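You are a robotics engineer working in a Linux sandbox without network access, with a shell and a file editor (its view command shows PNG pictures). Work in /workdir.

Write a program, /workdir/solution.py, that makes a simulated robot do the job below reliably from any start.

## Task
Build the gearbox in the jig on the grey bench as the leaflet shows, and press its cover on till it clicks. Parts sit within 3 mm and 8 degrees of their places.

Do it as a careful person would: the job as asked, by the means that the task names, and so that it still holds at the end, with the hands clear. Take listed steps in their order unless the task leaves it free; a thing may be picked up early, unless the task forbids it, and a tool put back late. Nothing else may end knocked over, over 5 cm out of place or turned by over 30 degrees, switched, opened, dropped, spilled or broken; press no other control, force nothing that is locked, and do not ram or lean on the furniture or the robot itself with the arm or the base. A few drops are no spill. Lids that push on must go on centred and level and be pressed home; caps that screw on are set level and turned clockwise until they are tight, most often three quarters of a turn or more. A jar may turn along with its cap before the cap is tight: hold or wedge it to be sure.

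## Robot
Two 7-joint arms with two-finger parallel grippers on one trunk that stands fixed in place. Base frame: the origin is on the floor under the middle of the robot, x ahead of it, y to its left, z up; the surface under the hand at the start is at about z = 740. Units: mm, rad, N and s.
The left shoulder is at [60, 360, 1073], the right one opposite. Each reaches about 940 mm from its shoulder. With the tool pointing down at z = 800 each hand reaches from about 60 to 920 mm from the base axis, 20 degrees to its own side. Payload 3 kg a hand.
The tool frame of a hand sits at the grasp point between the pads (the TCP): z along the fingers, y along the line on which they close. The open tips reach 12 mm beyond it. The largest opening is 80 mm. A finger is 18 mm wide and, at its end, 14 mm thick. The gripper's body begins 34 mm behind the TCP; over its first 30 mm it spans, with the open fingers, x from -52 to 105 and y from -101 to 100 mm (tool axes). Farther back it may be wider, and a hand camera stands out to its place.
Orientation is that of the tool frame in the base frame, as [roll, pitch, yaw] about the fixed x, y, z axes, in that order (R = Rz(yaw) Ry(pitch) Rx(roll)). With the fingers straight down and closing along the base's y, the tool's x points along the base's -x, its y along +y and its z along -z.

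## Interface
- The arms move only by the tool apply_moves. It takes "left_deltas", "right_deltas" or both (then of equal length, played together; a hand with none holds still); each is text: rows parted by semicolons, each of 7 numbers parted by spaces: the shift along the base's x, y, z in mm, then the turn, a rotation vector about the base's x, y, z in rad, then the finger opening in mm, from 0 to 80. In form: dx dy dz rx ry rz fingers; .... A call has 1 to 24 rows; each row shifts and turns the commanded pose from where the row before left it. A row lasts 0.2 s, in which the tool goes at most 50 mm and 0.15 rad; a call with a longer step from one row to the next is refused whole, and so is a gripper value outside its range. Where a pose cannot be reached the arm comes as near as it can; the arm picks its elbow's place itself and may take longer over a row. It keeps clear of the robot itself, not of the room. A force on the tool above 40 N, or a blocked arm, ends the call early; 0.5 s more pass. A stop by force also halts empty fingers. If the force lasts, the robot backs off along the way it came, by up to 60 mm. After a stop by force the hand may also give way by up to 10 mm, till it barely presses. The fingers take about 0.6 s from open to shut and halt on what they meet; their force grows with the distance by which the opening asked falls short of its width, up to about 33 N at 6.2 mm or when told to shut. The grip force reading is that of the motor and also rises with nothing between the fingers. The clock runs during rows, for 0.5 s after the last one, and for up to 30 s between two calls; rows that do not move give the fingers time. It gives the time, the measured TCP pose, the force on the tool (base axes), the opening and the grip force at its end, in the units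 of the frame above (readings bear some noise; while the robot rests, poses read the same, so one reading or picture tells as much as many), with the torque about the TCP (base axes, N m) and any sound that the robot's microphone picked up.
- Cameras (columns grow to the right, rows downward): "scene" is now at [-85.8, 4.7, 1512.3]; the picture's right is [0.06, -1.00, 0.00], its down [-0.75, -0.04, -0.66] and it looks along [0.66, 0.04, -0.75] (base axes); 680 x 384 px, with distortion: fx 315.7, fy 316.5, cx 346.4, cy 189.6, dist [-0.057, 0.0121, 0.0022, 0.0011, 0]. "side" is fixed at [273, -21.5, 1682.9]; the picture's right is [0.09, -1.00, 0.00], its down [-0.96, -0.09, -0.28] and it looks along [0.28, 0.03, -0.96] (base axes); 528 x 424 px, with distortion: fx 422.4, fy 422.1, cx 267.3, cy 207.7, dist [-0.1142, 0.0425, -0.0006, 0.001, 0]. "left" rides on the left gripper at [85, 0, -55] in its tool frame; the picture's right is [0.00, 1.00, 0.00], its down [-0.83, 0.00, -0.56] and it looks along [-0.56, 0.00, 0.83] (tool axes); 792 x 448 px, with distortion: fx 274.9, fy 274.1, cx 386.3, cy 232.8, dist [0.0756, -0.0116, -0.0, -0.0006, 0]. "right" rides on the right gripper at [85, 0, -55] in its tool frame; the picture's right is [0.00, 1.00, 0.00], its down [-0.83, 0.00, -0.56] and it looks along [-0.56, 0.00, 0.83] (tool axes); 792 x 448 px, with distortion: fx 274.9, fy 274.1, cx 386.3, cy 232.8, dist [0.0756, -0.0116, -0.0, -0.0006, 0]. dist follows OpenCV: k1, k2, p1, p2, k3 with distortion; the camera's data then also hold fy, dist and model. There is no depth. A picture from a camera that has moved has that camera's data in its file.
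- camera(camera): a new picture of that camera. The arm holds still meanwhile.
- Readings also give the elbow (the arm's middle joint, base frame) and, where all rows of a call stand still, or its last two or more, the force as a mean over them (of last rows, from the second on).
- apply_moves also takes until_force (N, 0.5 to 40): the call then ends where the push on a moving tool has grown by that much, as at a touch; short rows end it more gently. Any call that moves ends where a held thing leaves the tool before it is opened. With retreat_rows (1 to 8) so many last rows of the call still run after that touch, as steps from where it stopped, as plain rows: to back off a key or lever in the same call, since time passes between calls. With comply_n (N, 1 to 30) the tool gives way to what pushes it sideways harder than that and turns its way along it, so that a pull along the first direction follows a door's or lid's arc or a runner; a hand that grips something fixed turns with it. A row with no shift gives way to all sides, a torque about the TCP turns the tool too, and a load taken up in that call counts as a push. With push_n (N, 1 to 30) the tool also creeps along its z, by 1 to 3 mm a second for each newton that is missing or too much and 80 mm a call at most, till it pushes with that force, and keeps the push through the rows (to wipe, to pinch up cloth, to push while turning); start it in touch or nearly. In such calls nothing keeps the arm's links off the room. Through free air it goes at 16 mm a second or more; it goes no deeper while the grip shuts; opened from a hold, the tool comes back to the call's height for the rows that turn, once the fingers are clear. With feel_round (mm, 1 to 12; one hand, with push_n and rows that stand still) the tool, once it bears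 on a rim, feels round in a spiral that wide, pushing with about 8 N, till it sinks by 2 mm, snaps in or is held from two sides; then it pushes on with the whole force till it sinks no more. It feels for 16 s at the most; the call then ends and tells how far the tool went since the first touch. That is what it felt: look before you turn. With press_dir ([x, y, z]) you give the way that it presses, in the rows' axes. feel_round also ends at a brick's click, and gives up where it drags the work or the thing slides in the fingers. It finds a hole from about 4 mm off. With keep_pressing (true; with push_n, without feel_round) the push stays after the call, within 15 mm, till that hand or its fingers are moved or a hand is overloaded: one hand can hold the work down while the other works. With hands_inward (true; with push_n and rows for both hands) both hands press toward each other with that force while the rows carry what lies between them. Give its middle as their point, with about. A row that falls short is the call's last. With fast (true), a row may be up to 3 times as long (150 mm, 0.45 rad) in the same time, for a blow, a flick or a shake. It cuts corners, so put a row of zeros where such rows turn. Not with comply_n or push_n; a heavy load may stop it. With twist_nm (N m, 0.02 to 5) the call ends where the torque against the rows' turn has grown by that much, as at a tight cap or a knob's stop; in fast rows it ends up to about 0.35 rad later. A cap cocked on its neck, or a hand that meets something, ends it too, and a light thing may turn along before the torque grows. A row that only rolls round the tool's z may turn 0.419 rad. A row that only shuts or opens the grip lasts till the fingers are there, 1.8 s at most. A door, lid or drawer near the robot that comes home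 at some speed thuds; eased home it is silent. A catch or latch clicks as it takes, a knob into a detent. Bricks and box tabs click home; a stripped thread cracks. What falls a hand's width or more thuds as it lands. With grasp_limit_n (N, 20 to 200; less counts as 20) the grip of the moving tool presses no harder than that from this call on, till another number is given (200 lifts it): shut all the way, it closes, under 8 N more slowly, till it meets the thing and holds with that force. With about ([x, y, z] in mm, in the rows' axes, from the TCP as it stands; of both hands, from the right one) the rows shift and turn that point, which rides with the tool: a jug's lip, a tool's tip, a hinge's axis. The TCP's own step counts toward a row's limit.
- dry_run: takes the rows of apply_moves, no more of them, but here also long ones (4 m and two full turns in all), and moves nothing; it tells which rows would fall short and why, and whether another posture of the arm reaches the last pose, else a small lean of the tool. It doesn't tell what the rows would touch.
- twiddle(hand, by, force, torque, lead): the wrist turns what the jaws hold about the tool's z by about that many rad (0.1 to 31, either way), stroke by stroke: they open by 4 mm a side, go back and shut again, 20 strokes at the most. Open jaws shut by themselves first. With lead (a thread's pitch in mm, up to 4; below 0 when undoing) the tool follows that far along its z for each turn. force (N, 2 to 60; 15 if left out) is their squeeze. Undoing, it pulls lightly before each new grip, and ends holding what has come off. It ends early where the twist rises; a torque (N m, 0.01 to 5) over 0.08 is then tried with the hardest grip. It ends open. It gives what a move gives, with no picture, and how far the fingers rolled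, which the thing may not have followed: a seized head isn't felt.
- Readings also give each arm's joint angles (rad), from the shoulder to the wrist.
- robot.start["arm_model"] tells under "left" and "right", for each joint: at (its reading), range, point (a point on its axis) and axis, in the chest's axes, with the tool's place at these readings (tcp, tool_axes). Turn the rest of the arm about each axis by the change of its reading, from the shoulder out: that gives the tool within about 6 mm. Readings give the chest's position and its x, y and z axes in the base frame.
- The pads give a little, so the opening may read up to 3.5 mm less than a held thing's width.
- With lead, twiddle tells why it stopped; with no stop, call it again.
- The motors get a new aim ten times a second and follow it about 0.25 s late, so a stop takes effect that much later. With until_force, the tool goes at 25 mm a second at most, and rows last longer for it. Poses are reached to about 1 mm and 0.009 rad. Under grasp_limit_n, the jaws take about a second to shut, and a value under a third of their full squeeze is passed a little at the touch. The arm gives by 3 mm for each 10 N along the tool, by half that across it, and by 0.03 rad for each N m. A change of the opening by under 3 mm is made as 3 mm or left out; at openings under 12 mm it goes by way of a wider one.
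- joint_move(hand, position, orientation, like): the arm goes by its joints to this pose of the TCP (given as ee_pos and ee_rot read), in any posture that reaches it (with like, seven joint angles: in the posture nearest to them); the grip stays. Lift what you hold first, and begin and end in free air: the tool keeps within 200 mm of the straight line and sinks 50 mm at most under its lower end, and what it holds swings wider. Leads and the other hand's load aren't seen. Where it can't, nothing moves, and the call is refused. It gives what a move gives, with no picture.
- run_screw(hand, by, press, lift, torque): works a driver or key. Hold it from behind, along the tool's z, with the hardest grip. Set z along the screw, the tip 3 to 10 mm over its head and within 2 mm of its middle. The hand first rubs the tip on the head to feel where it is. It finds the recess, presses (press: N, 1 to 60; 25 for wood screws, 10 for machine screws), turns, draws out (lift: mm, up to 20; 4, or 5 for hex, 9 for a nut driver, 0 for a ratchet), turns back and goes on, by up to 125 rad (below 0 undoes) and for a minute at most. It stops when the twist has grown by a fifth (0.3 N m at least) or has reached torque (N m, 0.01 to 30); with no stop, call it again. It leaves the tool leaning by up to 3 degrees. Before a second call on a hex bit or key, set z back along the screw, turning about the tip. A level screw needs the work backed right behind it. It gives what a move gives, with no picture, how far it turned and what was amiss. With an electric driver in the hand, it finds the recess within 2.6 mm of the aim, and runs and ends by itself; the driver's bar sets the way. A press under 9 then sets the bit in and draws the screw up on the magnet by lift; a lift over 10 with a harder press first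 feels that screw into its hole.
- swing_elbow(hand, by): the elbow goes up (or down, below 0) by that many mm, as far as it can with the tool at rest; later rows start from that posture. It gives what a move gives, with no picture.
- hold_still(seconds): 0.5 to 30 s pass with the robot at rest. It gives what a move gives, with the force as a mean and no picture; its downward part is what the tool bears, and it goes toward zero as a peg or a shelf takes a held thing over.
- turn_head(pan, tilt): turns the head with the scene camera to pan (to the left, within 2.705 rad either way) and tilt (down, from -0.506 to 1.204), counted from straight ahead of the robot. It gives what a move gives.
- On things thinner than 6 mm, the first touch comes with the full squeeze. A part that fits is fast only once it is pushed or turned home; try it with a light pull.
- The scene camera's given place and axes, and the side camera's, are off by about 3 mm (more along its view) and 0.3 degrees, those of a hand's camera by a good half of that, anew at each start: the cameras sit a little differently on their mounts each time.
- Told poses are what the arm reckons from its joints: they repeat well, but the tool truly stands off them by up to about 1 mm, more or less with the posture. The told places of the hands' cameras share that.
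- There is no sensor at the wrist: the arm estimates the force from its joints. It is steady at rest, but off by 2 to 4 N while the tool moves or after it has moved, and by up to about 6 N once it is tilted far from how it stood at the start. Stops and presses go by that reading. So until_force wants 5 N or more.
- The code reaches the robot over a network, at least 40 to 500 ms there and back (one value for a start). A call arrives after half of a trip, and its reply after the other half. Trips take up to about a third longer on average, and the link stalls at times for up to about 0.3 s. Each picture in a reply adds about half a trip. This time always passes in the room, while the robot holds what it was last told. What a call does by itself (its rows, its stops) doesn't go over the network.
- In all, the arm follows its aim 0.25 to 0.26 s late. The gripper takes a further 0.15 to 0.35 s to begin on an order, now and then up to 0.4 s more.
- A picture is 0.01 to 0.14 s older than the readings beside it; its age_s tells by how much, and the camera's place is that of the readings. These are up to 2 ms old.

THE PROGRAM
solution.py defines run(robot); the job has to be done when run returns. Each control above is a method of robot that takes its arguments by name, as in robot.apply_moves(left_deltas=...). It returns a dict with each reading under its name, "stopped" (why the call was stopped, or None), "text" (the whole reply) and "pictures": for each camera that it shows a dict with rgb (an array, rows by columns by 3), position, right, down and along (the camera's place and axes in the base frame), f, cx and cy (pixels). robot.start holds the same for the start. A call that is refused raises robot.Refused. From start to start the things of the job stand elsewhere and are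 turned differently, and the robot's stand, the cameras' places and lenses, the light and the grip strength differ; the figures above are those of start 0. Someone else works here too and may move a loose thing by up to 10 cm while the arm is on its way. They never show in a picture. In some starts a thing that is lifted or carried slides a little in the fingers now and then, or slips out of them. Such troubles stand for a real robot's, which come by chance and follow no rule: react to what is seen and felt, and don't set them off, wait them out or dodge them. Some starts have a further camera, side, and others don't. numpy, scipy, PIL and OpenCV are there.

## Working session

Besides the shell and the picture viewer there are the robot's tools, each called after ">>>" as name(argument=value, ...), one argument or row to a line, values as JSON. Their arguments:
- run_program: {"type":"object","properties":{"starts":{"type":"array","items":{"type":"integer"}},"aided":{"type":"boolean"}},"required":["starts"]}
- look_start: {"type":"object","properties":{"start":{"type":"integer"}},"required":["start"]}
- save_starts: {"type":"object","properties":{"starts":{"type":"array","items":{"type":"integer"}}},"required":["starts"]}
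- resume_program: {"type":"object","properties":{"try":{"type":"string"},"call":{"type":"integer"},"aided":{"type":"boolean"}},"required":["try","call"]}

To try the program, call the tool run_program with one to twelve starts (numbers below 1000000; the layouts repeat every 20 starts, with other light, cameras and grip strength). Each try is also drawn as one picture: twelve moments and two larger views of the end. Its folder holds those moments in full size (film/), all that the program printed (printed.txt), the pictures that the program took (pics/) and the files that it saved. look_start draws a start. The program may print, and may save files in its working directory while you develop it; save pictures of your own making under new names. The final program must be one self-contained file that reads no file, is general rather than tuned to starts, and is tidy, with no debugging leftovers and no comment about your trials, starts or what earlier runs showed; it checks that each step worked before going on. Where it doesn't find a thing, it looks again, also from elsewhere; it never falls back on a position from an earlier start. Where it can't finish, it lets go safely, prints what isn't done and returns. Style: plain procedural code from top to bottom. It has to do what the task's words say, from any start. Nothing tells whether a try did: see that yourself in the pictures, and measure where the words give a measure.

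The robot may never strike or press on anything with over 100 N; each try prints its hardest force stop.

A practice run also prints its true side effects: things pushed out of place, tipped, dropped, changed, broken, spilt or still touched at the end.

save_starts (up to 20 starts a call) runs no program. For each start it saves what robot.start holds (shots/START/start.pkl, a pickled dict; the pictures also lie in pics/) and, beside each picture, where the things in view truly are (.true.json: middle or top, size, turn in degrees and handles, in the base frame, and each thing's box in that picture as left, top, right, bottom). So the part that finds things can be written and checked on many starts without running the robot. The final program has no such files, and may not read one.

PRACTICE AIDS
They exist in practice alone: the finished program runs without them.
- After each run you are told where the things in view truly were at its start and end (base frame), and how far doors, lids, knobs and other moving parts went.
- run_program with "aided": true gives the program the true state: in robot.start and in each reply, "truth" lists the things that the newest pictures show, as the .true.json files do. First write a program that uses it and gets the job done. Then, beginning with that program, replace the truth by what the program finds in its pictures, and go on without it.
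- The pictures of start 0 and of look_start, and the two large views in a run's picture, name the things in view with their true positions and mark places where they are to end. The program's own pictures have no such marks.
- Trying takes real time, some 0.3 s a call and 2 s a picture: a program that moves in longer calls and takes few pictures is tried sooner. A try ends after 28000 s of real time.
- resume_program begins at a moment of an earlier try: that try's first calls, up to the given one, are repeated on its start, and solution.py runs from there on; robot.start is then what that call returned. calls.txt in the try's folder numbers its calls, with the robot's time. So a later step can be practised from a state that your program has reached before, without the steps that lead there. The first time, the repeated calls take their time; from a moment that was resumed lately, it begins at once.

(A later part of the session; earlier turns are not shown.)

```bash
cd /workdir/dev; cat motion.py task.py log.py
```

```text
# ---------------------------------------------------------------- moving

PARKING = {"left": (400, 500, 1000), "right": (330, -600, 950)}


def tool(hand):
    frame = shift(*state["readings"][hand + "_ee_pos"])
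    frame[:3, :3] = Rotation.from_euler("xyz", state["readings"][hand + "_ee_rot"]).as_matrix()
    return frame


def opening(hand):
    return state["readings"][hand + "_finger_gap"]


def upright(x, y, z, yaw=0.0):
    return shift(x, y, z) @ turn("z", yaw) @ DOWN


def steps(start, end, pace):
    """The straight way from start to end in equal steps: their count, and the shift and turn of each."""
    travel = end[:3, 3] - start[:3, 3]
    twist = Rotation.from_matrix(end[:3, :3] @ start[:3, :3].T).as_rotvec()
    count = int(max(1, np.ceil(np.linalg.norm(travel) / pace), np.ceil(np.linalg.norm(twist) / 0.14)))
    return count, travel / count, twist / count


def deltas(hand, rows):
    return {hand + "_deltas": "; ".join(" ".join("%.5f" % value for value in row) for row in rows)}


def play(hand, rows, **options):
    for first in range(0, len(rows), 24):
        state["readings"] = state["robot"].apply_moves(**deltas(hand, rows[first:first + 24]), **options)
        if state["readings"]["stopped"]:
            return False
    return True


def go(hand, *frames, pace=40.0, **options):
    """Moves through the frames in straight lines. Returns whether the hand got there unhindered."""
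    rows, start, gap = [], state["aim"][hand], state["gap"][hand]
    if np.any(np.abs(difference(start, tool(hand))) > [1.5] * 3 + [0.015] * 3):
        start = tool(hand)
    for frame in frames:
        count, travel, twist = steps(start, frame, pace)
        rows += [[*travel, *twist, gap]] * count + [[0] * 6 + [gap]]
        start = frame
    arrived = play(hand, rows, **options) and np.all(np.abs(difference(start, tool(hand))) < [4] * 3 + [0.04] * 3)
    state["aim"][hand] = start if arrived else tool(hand)
    return arrived


def grip(hand, gap):
    state["gap"][hand] = gap
    play(hand, [[0] * 6 + [gap]] * 2)
    return opening(hand)


def settle(hand, held, goal, within):
    """Brings held (a frame in the tool's axes) to goal, to within so many mm along the goal's axes.

    The joints move in small steps, so slightly different aims are tried till one lands well.
    """
    bias = np.zeros(6)
    for attempt in range(40):
        dither = state["random"].uniform(-1, 1, 6) * [0.2, 0.2, 0.2, 0.005, 0.005, 0.005] * (attempt > 0)
        if not go(hand, nudged(goal, bias + dither) @ inverse(held), pace=8):
            return False
        error = difference(goal, tool(hand) @ held)
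        if np.all(np.abs(error[:3]) <= np.array(within) * (1 + attempt / 25)):
            return True
        bias = np.clip(bias - error / (attempt + 3), *np.outer([-1, 1], [1.5] * 3 + [0.015] * 3))
    return False


def swing(hand, start, end):
    """Frames on the way from start to end, such that the wrist turns within its range."""
    first, last = wrist_angle(hand, start), wrist_angle(hand, end)
    frames = []
    for share in (1 / 3, 2 / 3):
        frame = shift(*(start[:3, 3] + share * (end[:3, 3] - start[:3, 3]))) @ DOWN
        frames.append(frame @ turn("z", wrist_angle(hand, frame) - first - share * (last - first)))
    return (frames if abs(last - first) > 120 else []) + [end]


def way_room(hand, frames, pieces):
    """The least room that the hand has on its way through the frames."""
    least, start = 5.0, tool(hand)
    for frame in frames:
        count, travel, twist = steps(start, frame, 20)
        for k in range(1, count + 1):
            between = spin(k * twist) @ start
            between[:3, 3] = start[:3, 3] + k * travel
            least = min(least, room(between, [state["gap"][hand]], pieces))
        start = frame
    return least


def travel(hand, goal, without=None):
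    """Goes to goal over the things on the bench, drawing back from tall ones where it has to."""
    start, pieces, ways = tool(hand), obstacles(without), []
    for back, height in ((0, 810), (0, 840), (50, 840), (100, 860), (170, 880)):
        up, over = (shift(z=max(0.0, height - frame[2, 3])) @ frame for frame in (start, goal))
        frames = [up, shift(-back) @ up] + swing(hand, shift(-back) @ up, shift(-back) @ over) + [over, goal]
        frames = [frame for frame, last in zip(frames, [start] + frames) if np.abs(frame - last).max() > 1e-6]
        ways.append((way_room(hand, frames, pieces), frames))
        if ways[-1][0] >= min(5.0, room(goal, [state["gap"][hand]], pieces)) - 0.5:
            break
    least, frames = max(ways, key=lambda way: way[0])
    return least > -2 and go(hand, *frames)


def in_reach(hand, goal):
    rows, start = [], tool(hand)
    for frame in swing(hand, start, shift(z=50) @ goal) + [goal]:
        count, travel, twist = steps(start, frame, 40)
        rows.append([*count * travel, *count * twist, state["gap"][hand]])
        start = frame
    return "short" not in state["robot"].dry_run(**deltas(hand, rows))["text"]


def park(hand):
    return travel(hand, upright(*PARKING[hand]))


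def use(hand):
    """Clears the work area of the other hand."""
    state["hand"] = hand
    for other, place in PARKING.items():
        if other != hand and np.linalg.norm(tool(other)[:3, 3] - place) > 10:
            park(other)


# ---------------------------------------------------------------- looking

def take_picture(camera):
    return state["robot"].camera(camera=camera)["pictures"][camera]


def look(hand):
    return make_view(take_picture(hand), tool(hand) @ state["mount"][hand], placed(fingers(opening(hand)), tool(hand)))


def look_from_head(pan, tilt):
    state["readings"] = state["robot"].turn_head(pan=pan, tilt=tilt)
    picture = take_picture("scene")
    camera = shift(*picture["position"])
    camera[:3, :3] = np.transpose([picture["right"], picture["down"], picture["along"]])
    return make_view(picture, camera)


def calibrate(hand):
    shots = []
    for gap in (25, 80):
        grip(hand, gap)
        shots.append((take_picture(hand), opening(hand)))
    state["mount"][hand], share = fit_mount(shots)
    return share


def survey(x, offset):
    """Pictures of the whole work area from both hands."""
    views = []
    for hand, side in (("left", 1), ("right", -1)):
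        use(hand)
        grip(hand, 80)
        for frame in [shift(x, side * (y + offset), 890) @ turn("y", 15) @ DOWN for y in (400, 280, 160, 40)] + [
                upright(x - 40, side * 130, 900)]:
            if travel(hand, frame):
                views.append(look(hand))
    return views


def viewpoints(hand, spot, yaw):
    """Three poses from which the hand sees the spot closely, turned as nearly to yaw as there is room for."""
    pieces = obstacles()
    choices = sorted((abs(twist) / 30 + back / 20 + rise / 15, twist, back, rise)
                     for twist in range(-150, 181, 30) for back in (0, 25, 50) for rise in (0, 25))
    for _, twist, back, rise in choices:
        frames = [shift(*spot[:2], max(spot[2], BENCH + 12) + 35 + rise) @ turn("z", yaw + twist)
                  @ shift(x - back, y) @ DOWN for x, y in ((0, -40), (0, 40), (15, 0))]
        if all(strain(hand, frame) < 1 and room(frame, [80], pieces) > 3 for frame in frames):
            return frames
    return []


def look_round(hand, spot, yaw):
    use(hand)
    grip(hand, 80)
    return [look(hand) for frame in viewpoints(hand, spot, yaw) if travel(hand, frame)]


# ---------------------------------------------------------------- knowing where things are

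SURVEYS = ((560, 0), (630, 45), (490, -30))


def middle_of(name, frame):
    corners = corners_of(MODELS[name])
    return carry(frame, (corners.min(axis=0) + corners.max(axis=0)) / 2)


def yaw_of(frame):
    """The turn of a tool pose about the upright, as upright() counts it."""
    return heading(frame[:3, 1]) - 90


def housing_yaw(hand):
    """The turn at which the hand works along the housing."""
    along = heading(state["housing"][:3, 0])
    return min(along, along + 180, key=lambda yaw: abs(wrist_angle(hand, upright(*state["housing"][:3, 3], yaw))))


def candidates(name, views):
    """The poses at which a survey may show the part, best first, leaving out what is known to be something else."""
    others = state["leaflets"] + [piece for piece in known_things(name) if piece["colour"] not in ("tan", "black")]
    found = find_part(name, views, WORK_MIDDLE, WORK_REACH, known_things(name))
    return [frame for frame, share in found if share > 0.3 and distances(middle_of(name, frame), others) > 2]


def get_ready():
    """Calibrates the hands' cameras and finds the leaflets, the jig and the parts."""
    for hand, side in (("left", 1), ("right", -1)):
        go(hand, upright(400, side * 420, 1000))
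    for hand, side in (("left", 1), ("right", -1)):
        for y in (420, 340, 480):
            if go(hand, upright(400, side * y, 850)) and calibrate(hand) > 0.4:
                break
        park(hand)
    head_view = look_from_head(-0.15, 0.8)
    for x, offset in SURVEYS:
        views = survey(x, offset)
        state["leaflets"] = [piece for frame in find_leaflets(head_view, views) for piece in placed(LEAFLET, frame @ shift(-3))]
        housing, share = find_kit(views)
        if share > 0.2:
            break
    else:
        return False
    state["housing"] = housing
    for name in reversed(MODELS):
        for frame in candidates(name, views)[:1]:
            state["parts"][name] = frame
    state["clutter"] = find_clutter(views, obstacles())
    return True


def fit_housing(views):
    around = placed(JIG, state["housing"]) + [piece for name, frame in state["parts"].items()
                                              for piece in placed(MODELS[name], frame)]
    frame, share = fit(HOUSING, state["housing"], views, (3, 3, 3, 0.05, 0.05, 1), around=around, spacing=1)
    if share > 0.4:
        state["housing"] = frame
    return share > 0.4


def measure_housing(hand):
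    """Measures the housing, which has some play in the jig, with the hand that is to put a part into it."""
    if state["measured_by"] != hand:
        views = look_round(hand, state["housing"][:3, 3], housing_yaw(hand))
        if len(views) > 1 and fit_housing(views):
            state["measured_by"] = hand


def look_at(name, hand, yaw):
    """Looks closely where the part is thought to be. Notes its pose, or forgets it if the part isn't there."""
    model = MODELS[name]
    for _ in range(3):
        guess, at_seat = state["parts"][name], seated(name)
        spot = middle_of(name, guess)
        views = look_round(hand, spot, yaw)
        if len(views) < 2:
            break
        if at_seat:
            fit_housing(views)
            state["measured_by"] = None
        known = known_things(name)
        tilt = 0.3 if name == "motor" and not at_seat else 4
        frame, share = fit(model, guess, views, (2, 2, 2, tilt, tilt, 4), around=known, spacing=0.4)
        reach = np.ptp(corners_of(model), axis=0).max() / 2 + 40
        found = [(levelled(name, frame), share + 0.05)] + find_part(name, views, spot[:2], (reach, reach), known)
        frame, share = max(found, key=lambda result: result[1])
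        note(name, hand, views, found, guess)
        if share < (0.42 if name == "motor" else 0.52):
            break
        state["parts"][name] = frame
        state["clutter"] = [piece for piece in state["clutter"] if distances(middle_of(name, frame), [piece]) > 0]
        if np.linalg.norm(middle_of(name, frame) - spot) < 15:
            return True
    del state["parts"][name]
    return False


def nearer_hand(frame):
    return "left" if frame[1, 3] > 0 else "right"


def search(name):
    """Looks for the part all over the bench."""
    for x, offset in SURVEYS:
        for frame in candidates(name, survey(x, offset))[:3]:
            state["parts"][name] = frame
            if look_at(name, nearer_hand(frame), 0):
                return True
    return False


def seated(name):
    """Whether the part was last seen, or put, well within the tolerance of its seat."""
    error = difference(state["housing"] @ SEATS[name], state["parts"][name])
    turned = np.degrees(np.linalg.norm(error[3:] * [0.5 if name == "plunger" else 1, 1, 1]))
    return np.linalg.norm(error[:3]) < (3 if name == "cover" else 2) and turned < 5.5


# ---------------------------------------------------------------- handling the parts

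def reachable_plan(name, preferred):
    for _ in range(8):
        plan = choose(name, preferred)
        if plan is None:
            break
        use(plan["hand"])
        short = [plan[key] for key in ("take", "put") if not in_reach(plan["hand"], plan[key])]
        if not short:
            return plan
        state["doubts"] += [(plan["hand"], frame, np.inf) for frame in short]
    return None


def in_hand(name, hand, held):
    """How far the part is seen from where the hand should hold it (mm), and how well it is seen."""
    frame = tool(hand) @ held
    view = look(hand)
    seen, share = fit(MODELS[name], frame, [view], (1.5, 0.3, 1.5, 2, 3, 1), around=known_things(name), spacing=0.4)
    note_hand(name, hand, view, frame, seen, share)
    sight = unit(middle_of(name, frame) - view["camera"][:3, 3])
    return np.linalg.norm(np.cross(middle_of(name, seen) - middle_of(name, frame), sight)), share


def take(name, plan):
    """Grips and lifts the part. Returns its frame in the tool's axes, or None if the hand is empty."""
    hand, (width, wide) = plan["hand"], plan["gaps"]
    hover = plan["take"] @ shift(z=-16)
    grip(hand, wide)
    if not travel(hand, hover):
        return None
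    off, share = in_hand(name, hand, inverse(tool(hand)) @ state["parts"][name])
    if share < 0.25 or off > 2:
        return None
    if not (go(hand, plan["take"], until_force=10) and settle(hand, np.eye(4), plan["take"], (0.4, 0.4, 0.3))):
        go(hand, hover, pace=8)
        return None
    squeeze = max(0.0, width - 4)
    grip(hand, squeeze)
    miss = difference(plan["take"], tool(hand))
    held = shift(-miss[0], 0, -miss[2]) @ inverse(plan["held"])
    in_hand(name, hand, held)
    go(hand, shift(z=18) @ tool(hand), pace=6)
    return held if opening(hand) > squeeze + 0.5 else None


def let_go(hand):
    grip(hand, min(80.0, opening(hand) + 5))
    go(hand, shift(z=18) @ tool(hand), pace=8)


def put(name, plan, held):
    """Carries the part to its place, lowers it and lets go."""
    hand, goal = plan["hand"], plan["put"] @ inverse(plan["held"])
    lowered = goal @ inverse(held)
    if travel(hand, shift(z=12) @ lowered, name):
        in_hand(name, hand, held)
        if go(hand, lowered, until_force=8) and plan["seats"]:
            settle(hand, held, goal, (0.4, 0.25, 0.5))
            if name == "cover":
                go(hand, shift(z=-6) @ tool(hand), until_force=5)
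    state["parts"][name] = state["housing"] @ SEATS[name] if plan["seats"] else tool(hand) @ held
    let_go(hand)


def install(name):
    """Brings the part to its seat, by way of a free spot where need be, till it is seen to sit there."""
    hand = state["hand"]
    for _ in range(14):
        if name not in state["parts"] and not search(name):
            return False
        plan = None if seated(name) else reachable_plan(name, hand)
        if plan:
            hand = plan["hand"]
            if plan["seats"]:
                measure_housing(hand)
        elif not seated(name):
            hand = nearer_hand(state["parts"][name])
        if not look_at(name, hand, yaw_of(plan["take"]) if plan else housing_yaw(hand)):
            continue
        if seated(name):
            return True
        plan = reachable_plan(name, hand)
        note_plan(name, plan)
        if plan is None:
            return False
        if plan["hand"] == hand and (state["measured_by"] == hand or not plan["seats"]):
            state["doubts"].append((hand, plan["take"], 1.5))
            held = take(name, plan)
            if held is not None:
                put(name, plan, held)
        hand = plan["hand"]
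    return False


def press_cover():
    """Presses the middle of the cover with the shut fingers till it snaps home."""
    hand = state["hand"]
    above = upright(*carry(state["parts"]["cover"], (-3, 0, TIP + 16)), housing_yaw(hand))
    grip(hand, 0)
    if not travel(hand, above):
        return False
    go(hand, shift(z=-12) @ above, until_force=5)
    clicked = False
    for force in (15, 25, 30):
        clicked = clicked or bool(state["readings"].get("heard"))
        if not clicked:
            play(hand, [[0] * 7] * 6, push_n=force)
            note_press(hand, force)
    clicked = clicked or bool(state["readings"].get("heard"))
    go(hand, shift(z=20) @ above)
    return clicked


def build():
    """Does the job. Returns what is left undone, if anything."""
    if not get_ready():
        return "the jig was not found"
    inner = [name for name in MODELS if name != "cover"]
    for name in inner + inner + ["cover"]:
        if not install(name):
            return "the %s is not in its place" % name
    if not press_cover():
        return "the cover has not clicked"
    return None


def run(robot):
    state.clear()
    state.update(robot=robot, readings=robot.start, gap={"left": 80.0, "right": 80.0}, mount={}, parts={}, leaflets=[],
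                 clutter=[], doubts=[], measured_by=None, hand="left", random=np.random.default_rng(0))
    state["aim"] = {hand: tool(hand) for hand in SHOULDERS}
    undone = build()
    for hand in SHOULDERS:
        park(hand)
    print("Not finished: " + undone + "." if undone else "The gearbox is built and its cover has clicked.")


# DEBUG
import pickle, time
np.set_printoptions(precision=1, suppress=True, linewidth=170)
LOG, TR, KEEP = [], {}, []
NAMES = {'motor': 'pinion motor', 'crown gear': 'yellow crown gear', 'spur gear': 'blue spur gear', 'cam gear': 'green cam gear', 'plunger': 'white plunger', 'lever': 'black lever', 'cover': 'labelled cover', 'housing': 'open housing'}
CALLS = [0]
def log(*a):
    with open('log.txt', 'a') as f: print('%4d %4.0f' % (CALLS[0], state['readings']['t']), *a, file=f)
def dd(a, b):
    d = difference(a, b); d[3:] *= 57.3; return d
def take_picture(camera):
    r = state["robot"].camera(camera=camera)
    for t in r.get('truth', []): TR[t['name']] = t
    return r["pictures"][camera]
def tr(name, F=None):
    t = TR.get(NAMES[name])
    if not t: return ''
    return 'T%s y%d t%d' % (np.array(t['centre']) - middle_of(name, F) if F is not None else np.array(t['centre']), t['yaw'], t['tilt'])
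def keep(tag, views, name, frame, **k):
    with open('keep.pkl', 'ab') as f:
        pickle.dump(dict(tag=tag, views=[dict(v, maps={}, rgb=cv2.imencode('.png', v['rgb'])[1]) for v in views], name=name, frame=frame, housing=state['housing'], parts=dict(state['parts']), truth=dict(TR), call=CALLS[0], **k), f)
def descr(F):
    return '%s y%d p%d r%d' % (F[:3, 3], (yaw_of(F) + 180) % 360 - 180, np.degrees(np.arcsin(F[2, 0])), np.degrees(np.arcsin(F[2, 1])))
def note(name, hand, views, found, guess):
    F, s = max(found, key=lambda r: r[1])
    e = dd(state['housing'] @ SEATS[name], F)
    log('look', name, hand, ['%.2f' % r[1] for r in found], 'SEAT %s' % e if np.linalg.norm(e[:3]) < 15 else 'at %s moved %s' % (F[:3, 3], dd(guess, F)), tr(name, F), 'H', state['housing'][:3, 3])
    keep('look', views, name, F, guess=guess)
def note_hand(name, hand, view, frame, seen, share):
    sight = unit(middle_of(name, frame) - view["camera"][:3, 3]); d = middle_of(name, seen) - middle_of(name, frame)
    r = view['camera'][:3, 0]; extra = ''
    H = state['housing']
    if np.linalg.norm(frame[:2, 3] - H[:2, 3]) < 45 and name != 'cover':
        around = placed(JIG, H) + placed(MODELS[name], frame) + [p for n, f in state['parts'].items() for p in placed(MODELS[n], f)]
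        H2, s2 = fit(HOUSING, H, [view], (2, 2, .01, .01, .01, 1), around=around, spacing=1)
        extra = 'Hagain %s %.2f' % (dd(H @ shift(SEATS[name][0, 3]), H2 @ shift(SEATS[name][0, 3]))[[0, 1, 5]], s2)
    log('   hand', np.array([d @ r, d @ np.cross(sight, r), d @ sight]), dd(frame, seen)[3:], '%.2f' % share, 'gap', opening(hand), tr(name, frame), extra)
    keep('hand', [view], name, frame, tool=tool(hand), seen=seen)
def note_plan(name, p):
    if p is None: log('NO PLAN', name)
    else: log('plan', name, p['hand'], 'seat' if p['seats'] else 'RELAY', 'c%.1f' % p['cost'], p['gaps'], 'take', descr(p['take']), 'put', descr(p['put']), 'drop %.1f' % (p['put'] @ inverse(p['held']) - state['housing'] @ SEATS[name])[2, 3])
def note_press(hand, force):
    log('press', force, '%.1f' % (tool(hand)[2, 3] - state['housing'][2, 3] - TIP), state['readings'].get('heard'), state['readings'][hand + '_wrist_force'])
class Spy:
    def __init__(self, robot): self.robot = robot; self.start = robot.start; self.Refused = robot.Refused
    def __getattr__(self, key):
        def call(**k):
            r = getattr(self.robot, key)(**k); CALLS[0] += 1
            if r.get('stopped') or r.get('heard'): log('!!', key, {a: b for a, b in k.items() if 'deltas' not in a}, r.get('stopped'), r.get('heard'))
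            return r
        return call
def wrap(name, show=lambda r: not r):
    f = globals()[name]
    def g(*a, **k):
        r = f(*a, **k)
        if show(r): log('..', name, [x for x in a if isinstance(x, (str, int))], r if np.isscalar(r) or r is None else '')
        return r
    globals()[name] = g
for n in ('travel', 'settle', 'in_reach', 'look_at', 'fit_housing'): wrap(n)
wrap('take', lambda r: r is None); wrap('search', lambda r: True); wrap('calibrate', lambda r: True)
_ready = get_ready
def get_ready():
    r = _ready()
    t = TR.get('gearbox leaflet')
    if t:
        L = shift(*t['centre'][:2], 740) @ turn('z', t['yaw'] + 90) @ shift(-96.5)
        log('leaflet', [carry(inverse(L), p['corners'][[0, 3]])[:, :2].ravel() for p in state['leaflets']])
    log('ready', [n for n in MODELS if n not in state['parts'] or NAMES[n] in TR and np.linalg.norm(np.array(TR[NAMES[n]]['centre']) - middle_of(n, state['parts'][n])) > 5], len(state['clutter']))
    return r
_run = run
def run(robot):
    t0 = time.time()
    _run(Spy(robot))
    log('end', round(time.time() - t0))
```

```bash
cd /workdir; cat build.sh; echo; cut -c1-230 runs/022_start0/log.txt
```

```text
cd /workdir; cat dev/core.py dev/find.py dev/plan.py dev/motion.py dev/task.py dev/log.py $@ > solution.py; python -c "import solution"

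   7   11 .. calibrate ['left'] 0.9166667
  13   18 .. calibrate ['right'] 0.9345238
  39   48 leaflet [array([ -77.2, -869. ,  -31.4, -451.5]), array([   0.6, -210.2,    1.2,  209.8])]
  39   48 ready [] 3
  55   99 look motor right ['0.66', '0.61'] at [468.4 147.  747.1] moved [-2.4  1.   1.4 -0.  -0.5  0. ] T[ 1.  -0.2  0.9] y16 t0 H [614.8 -20.1 760.2]
  57   99 plan motor right seat c1.0 (20, 26) take [466.4 146.4 757.5] y-163 p0 r0 put [614.8  19.5 773.3] y89 p0 r0 drop 6.0
  60  106    hand [0.4 0.1 0.2] [-0.  -0.3  0.1] 0.45 gap 25.6 T[ 1.  -0.2  0.9] y16 t0 
  66  113    hand [-0.   0.1  0.7] [ 0.9  0.6 -0.1] 0.57 gap 18.8 T[ 1.1 -0.5  0.9] y16 t1 
  69  120    hand [-0.   0.1  1.2] [ 0.   0.8 -0.3] 0.77 gap 18.8 T[-0.1 -0.6  0.9] y-90 t1 Hagain [-0.3 -0.1 -0. ] 0.92
  92  147 look motor right ['0.81', '0.76'] SEAT [ 0.7  0.2  0.4  0.6 -1.7 -0.3] T[-0.1  1.   0. ] y-90 t0 H [614.8 -20.4 759.8]
 108  168 look crown gear right ['0.91', '0.86'] at [729.6  85.  744.9] moved [-2.3 -0.6 -1.1 -3.2 -0.9 -2.1] T[0.4 1.  0.1] y-7 t22 H [615.  -20.4 759.9]
 110  168 plan crown gear right seat c1.6 (2.2, 8.2) take [728.1  83.8 761.8] y173 p11 r-22 put [620.1  -4.9 774.8] y90 p0 r0 drop 1.0
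 113  180    hand [-0.2 -0.6 -1. ] [-2.1 -1.1  0.5] 0.96 gap 7.2 T[0.4 1.  0.1] y-7 t22 
 119  186    hand [ 0.1 -0.6 -0.5] [-0.5 -0.  -0.2] 0.95 gap 1.2 T[0.4 0.1 0.1] y-7 t21 
 122  192    hand [ 0.1 -0.7 -0.6] [-0.3 -0.  -0.2] 0.96 gap 1.2 T[ 0.  -0.1 -0.5] y-90 t12 Hagain [ 0.2  0.1 -0.1] 0.97
 133  207 look crown gear right ['0.93', '0.88'] SEAT [ 0.5 -0.2  0.5 -2.  -0.1  1.1] T[ 0.3  0.5 -0.3] y-90 t22 H [614.8 -20.5 760. ]
 150  237 look spur gear left ['1.00', '0.96'] at [574.7 196.4 760.3] moved [ 0.4 -1.2 -1.   0.2 -0.  -0.5] T[ 0.3  0.6 -0.3] y-90 t0 H [614.9 -20.9 760.2]
 152  237 plan spur gear left seat c5.9 (2.3, 8.3) take [571.1 191.9 775.4] y-90 p0 r0 put [611.4 -16.4 777.2] y-90 p0 r0 drop 4.0
 155  246    hand [ 0.1  0.1 -0.2] [-1.  -0.8  0. ] 0.93 gap 8.0 T[ 0.3  0.6 -0.3] y-90 t0 
 162  254    hand [ 0.1 -0.2 -0.6] [1.  0.  0.4] 0.89 gap 1.0 T[ 0.1  0.4 -0.3] y-91 t0 
 165  259    hand [ 0.1 -0.4  1.5] [0.1 0.7 0.5] 0.99 gap 1.0 T[0.  0.8 0.1] y-91 t0 Hagain [-1.6  0.1 -0.1] 0.74
 177  274 look spur gear left ['0.84', '0.82'] SEAT [-0.2  0.1 -0.1  1.1  0.  -3.7] T[-0.   0.7 -0.2] y-91 t10 H [615.  -20.9 760.5]
 193  297 look cam gear left ['0.79', '0.74'] at [574.5 112.4 759.7] moved [ 0.4 -2.1 -0.3 -4.5 -0.1 -2. ] T[0.5 0.6 0.3] y-90 t0 H [615.  -21.  760.2]
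 195  297 plan cam gear left seat c4.9 (12.2, 18.2) take [573.1 110.4 774.5] y-90 p0 r0 put [613.5 -22.5 773.8] y-90 p0 r0 drop 1.0
 198  308    hand [0.1 0.  0.2] [-0.5  0.6  0.2] 0.66 gap 17.8 T[0.5 0.6 0.3] y-90 t0 
 207  317    hand [-0.2  0.1 -0.4] [-0.3  0.5  0.1] 0.38 gap 11.6 T[0.5 0.7 0.3] y-91 t1 
 210  322    hand [-0.3 -0.2  0.3] [-0.6  1.8 -0.2] 0.98 gap 11.4 T[0.4 0.6 0.1] y-90 t4 Hagain [-0.8 -0.3 -0.2] 0.76
 224  340 look cam gear left ['0.86', '0.82'] SEAT [ 0.1 -0.2 -0.1 -0.5  0.2 -2. ] T[0.2 1.2 0.1] y-90 t22 H [615.  -20.6 760.2]
 240  363 look plunger left ['0.94', '0.57'] at [ 574.9 -160.1  757. ] moved [ 0.1 -0.1 -0.2 -0.2  0.8  0. ] T[0.1 0.1 0. ] y90 t0 H [615.1 -20.7 759.9]
 242  363 plan plunger left seat c1.7 (7.5, 13.5) take [ 575.1 -157.8  768.8] y-89 p-1 r-1 put [615.2 -54.6 773.5] y-89 p0 r0 drop 7.5
 245  372    hand [ 0.1  0.3 -3.5] [ 0.2 -2.2  0. ] 0.91 gap 14.0 T[0.1 0.1 0. ] y90 t0 
 251  379    hand [ 0.   0.1 -2.2] [-1.  -1.5 -0.3] 0.93 gap 6.4 T[-0.1  0.1  0. ] y90 t0 
 254  383    hand [ 0.   2.1 -5.4] [-0.2 10.8 -0.1] 0.70 gap 6.5 T[-0.2  0.7 -0.5] y90 t2 Hagain [-0.1 -0.1 -0. ] 0.78
 272  406 look plunger left ['0.84', '0.71'] SEAT [ 0.3  0.2  1.5  6.6 -0.7 -0.1] T[ 0.   0.2 -1.3] y91 t0 H [615.1 -20.5 759.7]
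 289  437 look lever right ['0.92', '0.87'] at [ 554.7 -255.9  749.5] moved [-0.7  0.6 -0.3  2.6 -2.3 -0.5] T[ 1.  -0.7  0.2] y8 t25 H [615.  -20.1 760. ]
 291  437 plan lever right seat c6.2 (6.4, 12.4) take [ 558.9 -256.   760.9] y-173 p-11 r-2 put [620.2 -32.1 775.2] y89 p12 r0 drop 6.0
 294  454    hand [ 0.1 -0.2  2.1] [-2.4 -0.4  0. ] 1.00 gap 12.7 T[ 1.  -0.7  0.2] y8 t25 
 299  461    hand [ 0.1 -0.4  0.8] [-1.7 -0.6 -0.1] 0.99 gap 5.4 T[ 1.  -0.8  0.2] y8 t25 
 302  467    hand [ 0.  -0.2 -0.4] [-1.  -2.8  0.1] 0.90 gap 5.4 T[-0.2 -0.3  0.6] y-89 t3 Hagain [-0.   0.3 -0.1] 0.94
 314  483 look lever right ['0.80', '0.74'] SEAT [-0.9  0.  -0.2 -0.5  0.5 -0.6] T[ 0.7 -1.   0.8] y-90 t0 H [615.1 -20.2 760.2]
 321  499 look motor right ['0.89', '0.84'] SEAT [ 0.6  0.1  0.4  0.2 -2.3 -0.2] T[ 0.2  0.5 -0.1] y-90 t0 H [614.6 -20.  760. ]
 328  510 look crown gear right ['0.76', '0.70'] SEAT [ 0.  -0.   0.3 -1.3 -0.   1.4] T[ 0.2 -0.4  0. ] y-90 t22 H [614.9 -20.1 759.9]
 335  523 look spur gear right ['0.90', '0.90'] SEAT [-1.  -0.2 -0.4 -2.8 -0.   1.1] T[ 0.2 -1.   0.7] y-91 t22 H [614.9 -20.  759.9]
 342  533 look cam gear right ['1.03', '0.98'] SEAT [-0.5 -0.2  0.   0.2 -0.1  0.1] T[ 0.2  0.3 -0.1] y-90 t22 H [615.  -20.3 760.3]
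 349  548 look plunger right ['0.98', '0.93'] SEAT [-0.1  0.2  0.3 -0.3  0.4  0.5] T[ 0.1  0.3 -0.6] y91 t0 H [615.1 -20.2 760.4]
 356  560 look lever right ['0.81', '0.78'] SEAT [-0.8  0.1 -0.1  0.5 -0.5 -0.2] T[ 0.6 -1.   0.6] y-90 t0 H [615.1 -20.2 760.3]
 372  586 look cover right ['1.03', '0.98'] at [ 714.4 -111.9  740.1] moved [-0.6  1.5 -1.5  1.7 -1.3 -1.3] T[ 0.6 -0.  -0.8] y-69 t0 H [614.9 -20.2 760.2]
 374  586 plan cover right seat c0.0 (24, 30) take [ 713.2 -109.2  756. ] y110 p0 r0 put [615.  -17.3 779.1] y90 p0 r0 drop 3.0
 377  594    hand [0.3 0.  0.1] [-0.5  0.3 -0. ] 0.97 gap 30.2 T[ 0.6 -0.  -0.8] y-69 t0 
 387  605    hand [ 0.   0.1 -0.7] [-0.1  0.1 -0. ] 0.96 gap 23.4 T[ 0.8 -0.   0.2] y-69 t1 
 390  610    hand [ 0.   0.1 -0.5] [-0.3  0.2  0. ] 0.97 gap 23.4 T[ 0.4 -0.8  0.1] y-90 t0 
 403  623 !! apply_moves {'until_force': 5} stopped in row 2 (right hand): the force on the tool changed by as much as was asked; the commanded pose now lies on the row's line, as far along as the tool got None
 412  636 look cover right ['0.99'] SEAT [-0.6  0.2 -5.1  0.4 -0.2 -0.1] T[ 0.2 -0.2  0. ] y-90 t0 H [613.6 -20.3 766.4]
 414  636 plan cover right seat c6.1 (24, 30) take [613.7 -16.8 777.2] y90 p0 r0 put [613.6 -17.4 785.3] y90 p0 r0 drop 3.0
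 430  659 look cover right ['0.98'] SEAT [-0.7 -0.  -5.7 -1.3 -0.   0.3] T[-0.  -0.2  0.4] y-90 t0 H [613.9 -20.5 766.6]
 432  659 plan cover right seat c4.7 (24, 30) take [614.2   0.2 776.8] y90 p0 r1 put [614.   -0.5 785.5] y90 p0 r0 drop 3.0
 435  667    hand [ 0.   0.  -0.3] [ 1.4 -0.1 -0. ] 0.99 gap 30.0 T[-0.  -0.2  0.4] y-90 t0 
 447  680    hand [ 0.  -0.  -0.8] [ 1.1 -0.4 -0.2] 1.00 gap 23.4 T[ 0.1 -0.3  0.6] y-90 t0 
 450  684    hand [ 0.1 -0.2 -0.7] [ 1.1 -0.3 -0.2] 0.94 gap 23.4 T[ 0.2 -1.3 -0.1] y-90 t1 
 453  687 !! apply_moves {'until_force': 5} stopped in row 2 (right hand): the force on the tool changed by as much as was asked; the commanded pose now lies on the row's line, as far along as the tool got None
 462  700 look cover right ['1.05'] SEAT [-0.9 -0.1 -6.1 -0.9 -0.  -0.1] T[ 0.6 -0.6  0.4] y-90 t0 H [614.4 -20.4 767. ]
 464  700 plan cover right seat c4.3 (24, 30) take [614.6 -16.5 776.8] y89 p0 r0 put [614.4 -17.4 785.9] y89 p0 r0 drop 3.0
 480  723 look cover right ['0.90'] SEAT [-0.1  0.  -5.5 -0.8  0.   0.2] T[ 0.7 -0.1  0.4] y-90 t0 H [614.3 -20.1 766.4]
 482  723 plan cover right seat c4.8 (24, 30) take [614.5 -16.9 776.8] y89 p0 r0 put [614.3 -17.1 785.4] y89 p0 r0 drop 3.0
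 485  730    hand [0.3 0.4 0.6] [ 0.7  0.1 -0. ] 0.98 gap 30.0 T[ 0.7 -0.1  0.4] y-90 t0 
 491  737    hand [-0.   0.3  0.4] [ 0.5  0.2 -0.2] 0.97 gap 23.5 T[ 0.2 -0.1  0.4] y-90 t0 
 494  741    hand [-0.   0.   0.1] [ 0.5  0.4 -0.2] 0.97 gap 23.5 T[ 0.1 -0.2  0.2] y-90 t1 
 510  761 look cover right ['1.05'] SEAT [-0.6 -0.1 -7.  -0.6 -0.1 -0.2] T[ 0.2 -0.2  0.2] y-90 t0 H [614.8 -20.4 768.1]
 513  769 plan cover left seat c5.5 (24, 30) take [614.9 -16.8 777. ] y-90 p0 r0 put [614.8 -17.5 787. ] y-90 p0 r0 drop 3.0
 529  790 look cover left ['1.04'] SEAT [-3.1 -0.1 -6.  -1.  -0.6 -0. ] T[0.1 1.2 0.3] y-90 t0 H [615.  -24.4 767.1]
 531  790 plan cover left seat c4.7 (24, 30) take [615.3  -1.2 776.8] y-90 p0 r-1 put [615.1  -4.5 786. ] y-90 p0 r0 drop 3.0
 534  798    hand [-0.   0.1  0.1] [ 1.   0.  -0.1] 0.99 gap 29.5 T[0.1 1.2 0.3] y-90 t0 
 547  812    hand [0.1 0.6 0.4] [ 0.9 -0.   0. ] 0.98 gap 23.5 T[-0.   0.2  0.3] y-91 t0 
 550  816    hand [0.1 0.3 0.5] [ 1.4 -0.6  0. ] 0.91 gap 23.5 T[0.4 0.1 0.2] y-91 t1 
 568  839 look cover left ['1.01'] SEAT [-1.2 -0.  -5.7 -2.3  1.6  0.2] T[0.7 0.8 0.1] y-90 t2 H [615.1 -26.8 767.9]
 570  839 plan cover left seat c5.5 (24, 30) take [615.8 -23.1 778.2] y-90 p1 r-2 put [615.2 -23.9 786.8] y-90 p0 r0 drop 3.0
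 586  862 look cover left ['1.00'] SEAT [-2.1 -0.1 -4.4 -0.8  1.5  0.4] T[0.6 0.8 0.3] y-90 t2 H [615.4 -27.7 766.4]
 588  862 plan cover left seat c5.5 (24, 30) take [614.  -23.1 777.9] y-90 p1 r5 put [615.5 -24.8 785.3] y-90 p0 r0 drop 3.0
 591  868    hand [-0.1 -0.1 -1.1] [0.3 0.5 0. ] 0.94 gap 29.8 T[0.6 0.8 0.3] y-90 t2 
 597  875    hand [-0.2 -0.3 -0.6] [-4.8  0.4 -0.3] 0.97 gap 23.5 T[-0.2  0.8  0.3] y-90 t2 
 600  879    hand [-0.2 -0.4 -0.3] [-4.5  0.2 -0.3] 0.92 gap 23.5 T[0.1 1.4 0.2] y-91 t5 
 614  897 look cover left ['1.03'] SEAT [ 0.2 -0.1 -5.2 -1.1  1.7 -0.1] T[0.2 0.8 0.4] y-91 t2 H [614.8 -27.5 767.1]
 616  897 plan cover left seat c5.0 (24, 30) take [615.2  -9.7 778.3] y-90 p7 r-1 put [615.   -9.1 785.9] y-90 p6 r0 drop 3.0
 632  919 look cover left ['0.98'] SEAT [ 0.2 -0.  -4.8 -0.9  1.7 -0.1] T[0.2 0.6 0.4] y-91 t2 H [614.8 -27.3 766.7]
 634  919 plan cover left seat c5.5 (24, 30) take [615.3  -9.5 778.3] y-90 p7 r0 put [615.   -8.9 785.6] y-90 p6 r0 drop 3.0
 637  926    hand [0.  0.2 0.3] [0.5 0.2 0. ] 0.99 gap 30.2 T[0.2 0.6 0.4] y-91 t2 
 643  933    hand [-0.1  0.2 -0.2] [ 1.   0.5 -0.4] 0.98 gap 23.6 T[-0.2  0.7  0.4] y-91 t2 
 646  937    hand [-0.1 -0.2 -0.2] [ 0.5 -0.  -0.4] 0.92 gap 23.6 T[-0.4  0.4 -0.1] y-91 t1 
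 652  943 !! apply_moves {'until_force': 5} stopped in row 2 (left hand): the force on the tool changed by as much as was asked; the commanded pose now lies on the row's line, as far along as the tool got None
 661  956 look cover left ['1.01'] SEAT [-0.7  0.4 -5.4 -1.7  1.7 -0.7] T[-0.1  0.7  0.4] y-92 t2 H [614.5 -28.2 767.4]
 664  964 plan cover right seat c8.3 (24, 30) take [617.5  -8.1 778.4] y88 p-1 r7 put [614.9  -8.3 786.3] y89 p0 r0 drop 3.0
 680  986 look cover right ['1.03', '0.20'] SEAT [-0.1  0.2 -3.1 -0.8  2.3 -0.8] T[ 0.1 -0.3  0.3] y-92 t2 H [614.6 -26.6 765.1]
 682  986 plan cover right seat c4.4 (24, 30) take [615.6  -8.7 778.6] y88 p-8 r0 put [614.9  -8.2 784. ] y89 p-6 r0 drop 3.0
 685  996    hand [-0.2  0.1  0.4] [0.5 0.4 0. ] 1.00 gap 29.6 T[ 0.1 -0.3  0.3] y-92 t2 
 697 1009    hand [-0.1 -0.  -0.1] [-0.5 -0.1  0.3] 0.99 gap 23.5 T[ 0.4 -0.4  0.4] y-92 t3 
 700 1013    hand [-0.1 -0.1 -0. ] [-0.5  0.1  0.4] 0.97 gap 23.5 T[ 0.8 -0.3 -0.1] y-90 t1 
 709 1022 !! apply_moves {'until_force': 5} stopped in row 2 (right hand): the force on the tool changed by as much as was asked; the commanded pose now lies on the row's line, as far along as the tool got None
 718 1035 look cover right ['1.05'] SEAT [-0.  -0.1 -6.7  0.3  2.3  0.4] T[0.4 0.1 0.3] y-90 t2 H [614.8 -26.  768.7]
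 720 1035 plan cover right seat c7.9 (24, 30) take [614.6 -23.6 778. ] y89 p-2 r0 put [614.8 -23.  787.6] y89 p0 r0 drop 3.0
 722 1045 end 962
```

```bash
cd /workdir; cut -c1-250 runs/022_start14/log.txt | head -70
```

```text
   7   10 .. calibrate ['left'] 0.96428573
  13   17 .. calibrate ['right'] 0.9583333
  39   47 leaflet [array([-107.4, -741.8,  -25.3, -329.9]), array([  -7. , -208.1,    9.6,  211.5])]
  39   47 ready [] 4
  55   97 look motor right ['0.73', '0.68'] at [514.1  96.7 747.1] moved [-0.4  0.6  0.1 -0.  -0.5  0.1] T[0.4 0.5 0.9] y-17 t0 H [615.  -19.9 759.9]
  57   97 plan motor right seat c1.0 (20, 26) take [512.1  97.3 757.5] y163 p0 r0 put [615.1  19.7 773.1] y89 p0 r0 drop 6.0
  60  104    hand [-0.1 -0.  -0.2] [-0.1 -1.1 -0. ] 0.69 gap 25.6 T[0.4 0.5 0.9] y-17 t0 
  73  117    hand [0.1 0.2 0.9] [ 0.2  0.2 -0.5] 0.71 gap 19.0 T[0.4 0.4 0.9] y-16 t0 
  76  123    hand [-0.   0.2  0.9] [-0.5  0.2 -0.2] 0.80 gap 19.0 T[-0.4 -0.5  0.5] y-90 t0 Hagain [ 0.2  0.2 -0.2] 0.82
  90  140 look motor right ['0.77', '0.73'] SEAT [-0.2  0.   0.3 -0.  -2.2 -0.2] T[ 0.2  0.5 -0.4] y-90 t0 H [614.8 -19.8 760.2]
 107  164 look crown gear right ['1.00', '0.96'] at [ 547.7 -152.9  746.7] moved [-0.1 -0.3  0.1 -0.7 -0.  -0.6] T[ 0.3 -0.1 -0.7] y128 t3 H [614.9 -20.1 760.2]
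 109  164 plan crown gear right seat c0.7 (2.2, 8.2) take [ 543.2 -153.9  763.1] y-52 p0 r-3 put [620.1  -4.6 775.1] y89 p0 r0 drop 1.0
 112  173    hand [-0.2  0.  -1.2] [ 0.4 -0.9 -0.4] 0.97 gap 8.5 T[ 0.3 -0.1 -0.7] y128 t3 
 119  181    hand [ 0.4 -0.  -0.5] [ 0.  -0.  -0.8] 0.89 gap 1.3 T[-0.1 -0.3  0.3] y127 t1 
 123  189    hand [ 0.2 -0.3 -0.4] [ 0.7  0.  -0.6] 0.78 gap 1.3 T[-0.1 -0.1 -0.4] y-91 t2 Hagain [ 0.   0.2 -0.1] 0.88
 128  194 !! apply_moves {} stopped in row 2 (right hand): the held thing left the tool; the commanded pose is now the measured one None
 128  195 .. settle ['right'] False
 137  206 look crown gear right ['0.39', '0.87'] SEAT [  1.8  -2.4   0.2 -23.8   2.   -9.6] T[ 0.   0.4 -0. ] y-106 t24 H [614.4 -20.1 760. ]
 139  206 plan crown gear right seat c13.5 (2.2, 8.2) take [619.   -7.6 771.8] y80 p0 r10 put [619.5  -4.6 774.9] y89 p0 r0 drop 1.0
 155  231 look crown gear right ['0.98', '0.93'] SEAT [  1.6  -2.3   0.  -23.4   2.   -9.7] T[0.  0.1 0.1] y-106 t24 H [614.3 -20.  760. ]
 157  231 plan crown gear right seat c13.3 (2.2, 8.2) take [618.9  -7.3 771.7] y80 p0 r9 put [619.5  -4.5 774.9] y89 p0 r0 drop 1.0
 160  242    hand [-0.1 -0.1 -0.6] [ 0.4 -0.6  0. ] 0.96 gap 8.8 T[0.  0.1 0.1] y-106 t24 Hagain [ 0.2  0.2 -0.1] 0.90
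 171  253 !! apply_moves {} stopped in row 2 (right hand): the force on the tool passed its limit at 42 N (the readings are from after the stop); the commanded pose is now the measured one None
 171  254 .. settle ['right'] False
 172  256 .. take ['crown gear'] None
 189  282 look crown gear left ['0.98', '0.93'] SEAT [  2.2  -2.1  -0.1 -22.6   2.9 -14.6] T[-0.3  0.7 -0. ] y-110 t26 H [614.4 -20.  760.3]
 191  282 plan crown gear left seat c13.4 (2.2, 8.2) take [618.7  -8.5 771.9] y-104 p0 r-9 put [619.6  -4.5 775.2] y-90 p0 r0 drop 1.0
 194  294    hand [-0.4 -0.1  0. ] [0.2 0.1 0. ] 0.93 gap 8.1 T[-0.3  0.7 -0. ] y-110 t26 Hagain [ 0.  -0.2  0.1] 1.00
 205  306 !! apply_moves {} stopped in row 2 (left hand): the force on the tool passed its limit at 42 N (the readings are from after the stop); the commanded pose is now the measured one None
 205  307 .. settle ['left'] False
 206  308 .. take ['crown gear'] None
 215  319 look crown gear left ['0.94', '0.90'] SEAT [  1.1  -1.9  -0.1 -22.4   3.  -15. ] T[ 0.5 -0.4 -0. ] y-110 t26 H [614.4 -20.  760.3]
 217  319 plan crown gear left seat c14.1 (2.2, 8.2) take [618.8  -7.4 772. ] y-105 p0 r-8 put [619.6  -4.5 775.2] y-90 p0 r0 drop 1.0
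 220  331    hand [ 0.1  0.1 -0.2] [0.3 0.3 0.1] 0.93 gap 7.8 T[ 0.5 -0.4 -0. ] y-110 t26 Hagain [-0.6  0.2  0.2] 0.99
 231  343 !! apply_moves {} stopped in row 2 (left hand): the force on the tool passed its limit at 43 N (the readings are from after the stop); the commanded pose is now the measured one None
 231  344 .. settle ['left'] False
 232  345 .. take ['crown gear'] None
 249  372 look crown gear right ['1.01', '0.96'] SEAT [  1.6  -2.2  -0.4 -23.1   2.6 -12.6] T[-0.1  0.2  0.4] y-110 t26 H [614.3 -19.2 760.2]
 251  372 plan crown gear right seat c14.8 (2.2, 8.2) take [616.2  -9.4 771. ] y73 p-10 r3 put [619.5  -3.7 775.1] y89 p0 r0 drop 1.0
 254  384    hand [0.  0.1 0.3] [0.8 1.4 0.2] 0.86 gap 8.3 T[-0.1  0.2  0.4] y-110 t26 Hagain [0.1 0.  0.1] 0.99
 261  391 !! apply_moves {} stopped in row 2 (right hand): the force on the tool passed its limit at 43 N (the readings are from after the stop); the commanded pose is now the measured one None
 261  392 .. settle ['right'] False
 262  393 .. take ['crown gear'] None
 271  404 look crown gear right ['1.00', '0.97'] SEAT [  2.2  -1.4  -0.3 -22.4   2.7 -13.5] T[ 0.1 -0.1 -0.7] y-111 t25 H [614.3 -19.2 760.2]
 273  404 plan crown gear right seat c15.0 (2.2, 8.2) take [619.4  -7.5 771.7] y76 p0 r8 put [619.5  -3.7 775.1] y89 p0 r0 drop 1.0
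 276  417    hand [-0.1  0.3 -0.8] [ 1.1 -0.7 -0.4] 0.91 gap 7.3 T[ 0.1 -0.1 -0.7] y-111 t25 Hagain [ 0.6  0.5 -0.1] 0.85
 287  428 !! apply_moves {} stopped in row 2 (right hand): the force on the tool passed its limit at 41 N (the readings are from after the stop); the commanded pose is now the measured one None
 287  429 .. settle ['right'] False
 288  431 .. take ['crown gear'] None
 297  442 look crown gear right ['1.00', '0.96'] SEAT [  2.7  -1.2  -0.4 -21.4   2.3 -12.4] T[-0.1  0.4 -0.7] y-110 t24 H [614.3 -19.2 760.2]
 300  454 plan crown gear left seat c15.4 (2.2, 8.2) take [616.8 -10.5 771.2] y-106 p11 r-2 put [619.5  -3.7 775.1] y-90 p0 r0 drop 1.0
 316  476 look crown gear left ['0.90', '0.85'] SEAT [  1.9  -1.2  -0.3 -19.2   2.4 -14.7] T[-0.2  0.5 -1.2] y-110 t24 H [614.4 -20.1 760.7]
 318  476 plan crown gear left seat c13.6 (2.2, 8.2) take [617.8 -11.1 771.8] y-107 p11 r-5 put [619.6  -4.6 775.6] y-90 p0 r0 drop 1.0
 321  487    hand [ 0.2 -0.3 -1.8] [-1.   0.1 -0.3] 0.80 gap 7.8 T[-0.2  0.5 -1.2] y-110 t24 Hagain [-0.2  0.2  0.1] 1.00
 329  495 !! apply_moves {} stopped in row 2 (left hand): the force on the tool passed its limit at 44 N (the readings are from after the stop); the commanded pose is now the measured one None
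 329  496 .. settle ['left'] False
 330  498 .. take ['crown gear'] None
 339  509 look crown gear left ['0.90', '0.85'] SEAT [  2.3  -0.9  -0.6 -18.    2.2 -14.3] T[-0.5 -0.1 -0.9] y-110 t24 H [614.4 -20.1 760.7]
 341  509 plan crown gear left seat c14.7 (2.2, 8.2) take [617.9 -11.4 771.6] y-107 p11 r-4 put [619.6  -4.6 775.6] y-90 p0 r0 drop 1.0
 344  521    hand [-0.   0.1 -1.5] [-1.3 -0.7 -0.7] 0.76 gap 9.0 T[-0.5 -0.1 -0.9] y-110 t24 Hagain [0.5 0.2 0.1] 1.00
 351  528 !! apply_moves {} stopped in row 2 (left hand): the force on the tool passed its limit at 42 N (the readings are from after the stop); the commanded pose is now the measured one None
 351  529 .. settle ['left'] False
 352  530 .. take ['crown gear'] None
 361  542 look crown gear left ['0.91', '0.86'] SEAT [  2.   -0.6  -0.4 -18.4   2.4 -14.9] T[ 0.2 -0.5 -1.1] y-110 t24 H [614.4 -20.1 760.7]
 363  542 plan crown gear left seat c14.2 (2.2, 8.2) take [622.   -5.3 772.3] y-103 p-11 r-11 put [619.6  -4.6 775.6] y-90 p0 r0 drop 1.0
 366  553    hand [-0.1 -0.2 -0.3] [-0.9 -0.  -0.6] 0.95 gap 7.6 T[ 0.2 -0.5 -1.1] y-110 t24 Hagain [-0.1  0.7 -0.2] 1.00
 375  563 !! apply_moves {} stopped in row 2 (left hand): the force on the tool passed its limit at 41 N (the readings are from after the stop); the commanded pose is now the measured one None
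 375  564 .. settle ['left'] False
 376  565 .. take ['crown gear'] None
 385  576 look crown gear left ['0.88', '0.85'] SEAT [  2.1  -1.   -0.3 -18.4   2.3 -14.6] T[-0.4 -0.3 -1.2] y-110 t24 H [614.4 -20.1 760.7]
```

```bash
cd /workdir; ls runs/022_start14 runs/022_start14/film | head -40; sed -n 112,134p runs/022_start14/calls.txt | cut -c1-420
```

```text
runs/022_start14:
calls.txt
film
film.png
keep.pkl
log.txt
pics
printed.txt
solution.py

runs/022_start14/film:
00_0s.png
01_21s.png
02_77s.png
03_100s.png
04_126s.png
05_159s.png
06_212s.png
07_268s.png
08_345s.png
09_426s.png
10_565s.png
11_682s.png
112 173.2 s camera
113 174.8 s apply_moves
114 175.9 s apply_moves
115 176.9 s apply_moves
116 178.0 s apply_moves
117 179.1 s apply_moves
118 180.6 s apply_moves
119 180.7 s camera
120 182.3 s apply_moves
121 187.8 s apply_moves
122 188.7 s apply_moves
123 188.8 s camera
124 190.4 s apply_moves
125 191.4 s apply_moves
126 192.5 s apply_moves
127 193.6 s apply_moves
128 194.8 s apply_moves
129 196.3 s apply_moves
130 197.7 s apply_moves
131 199.4 s apply_moves
132 201.3 s apply_moves
133 201.4 s camera
134 203.6 s apply_moves
```

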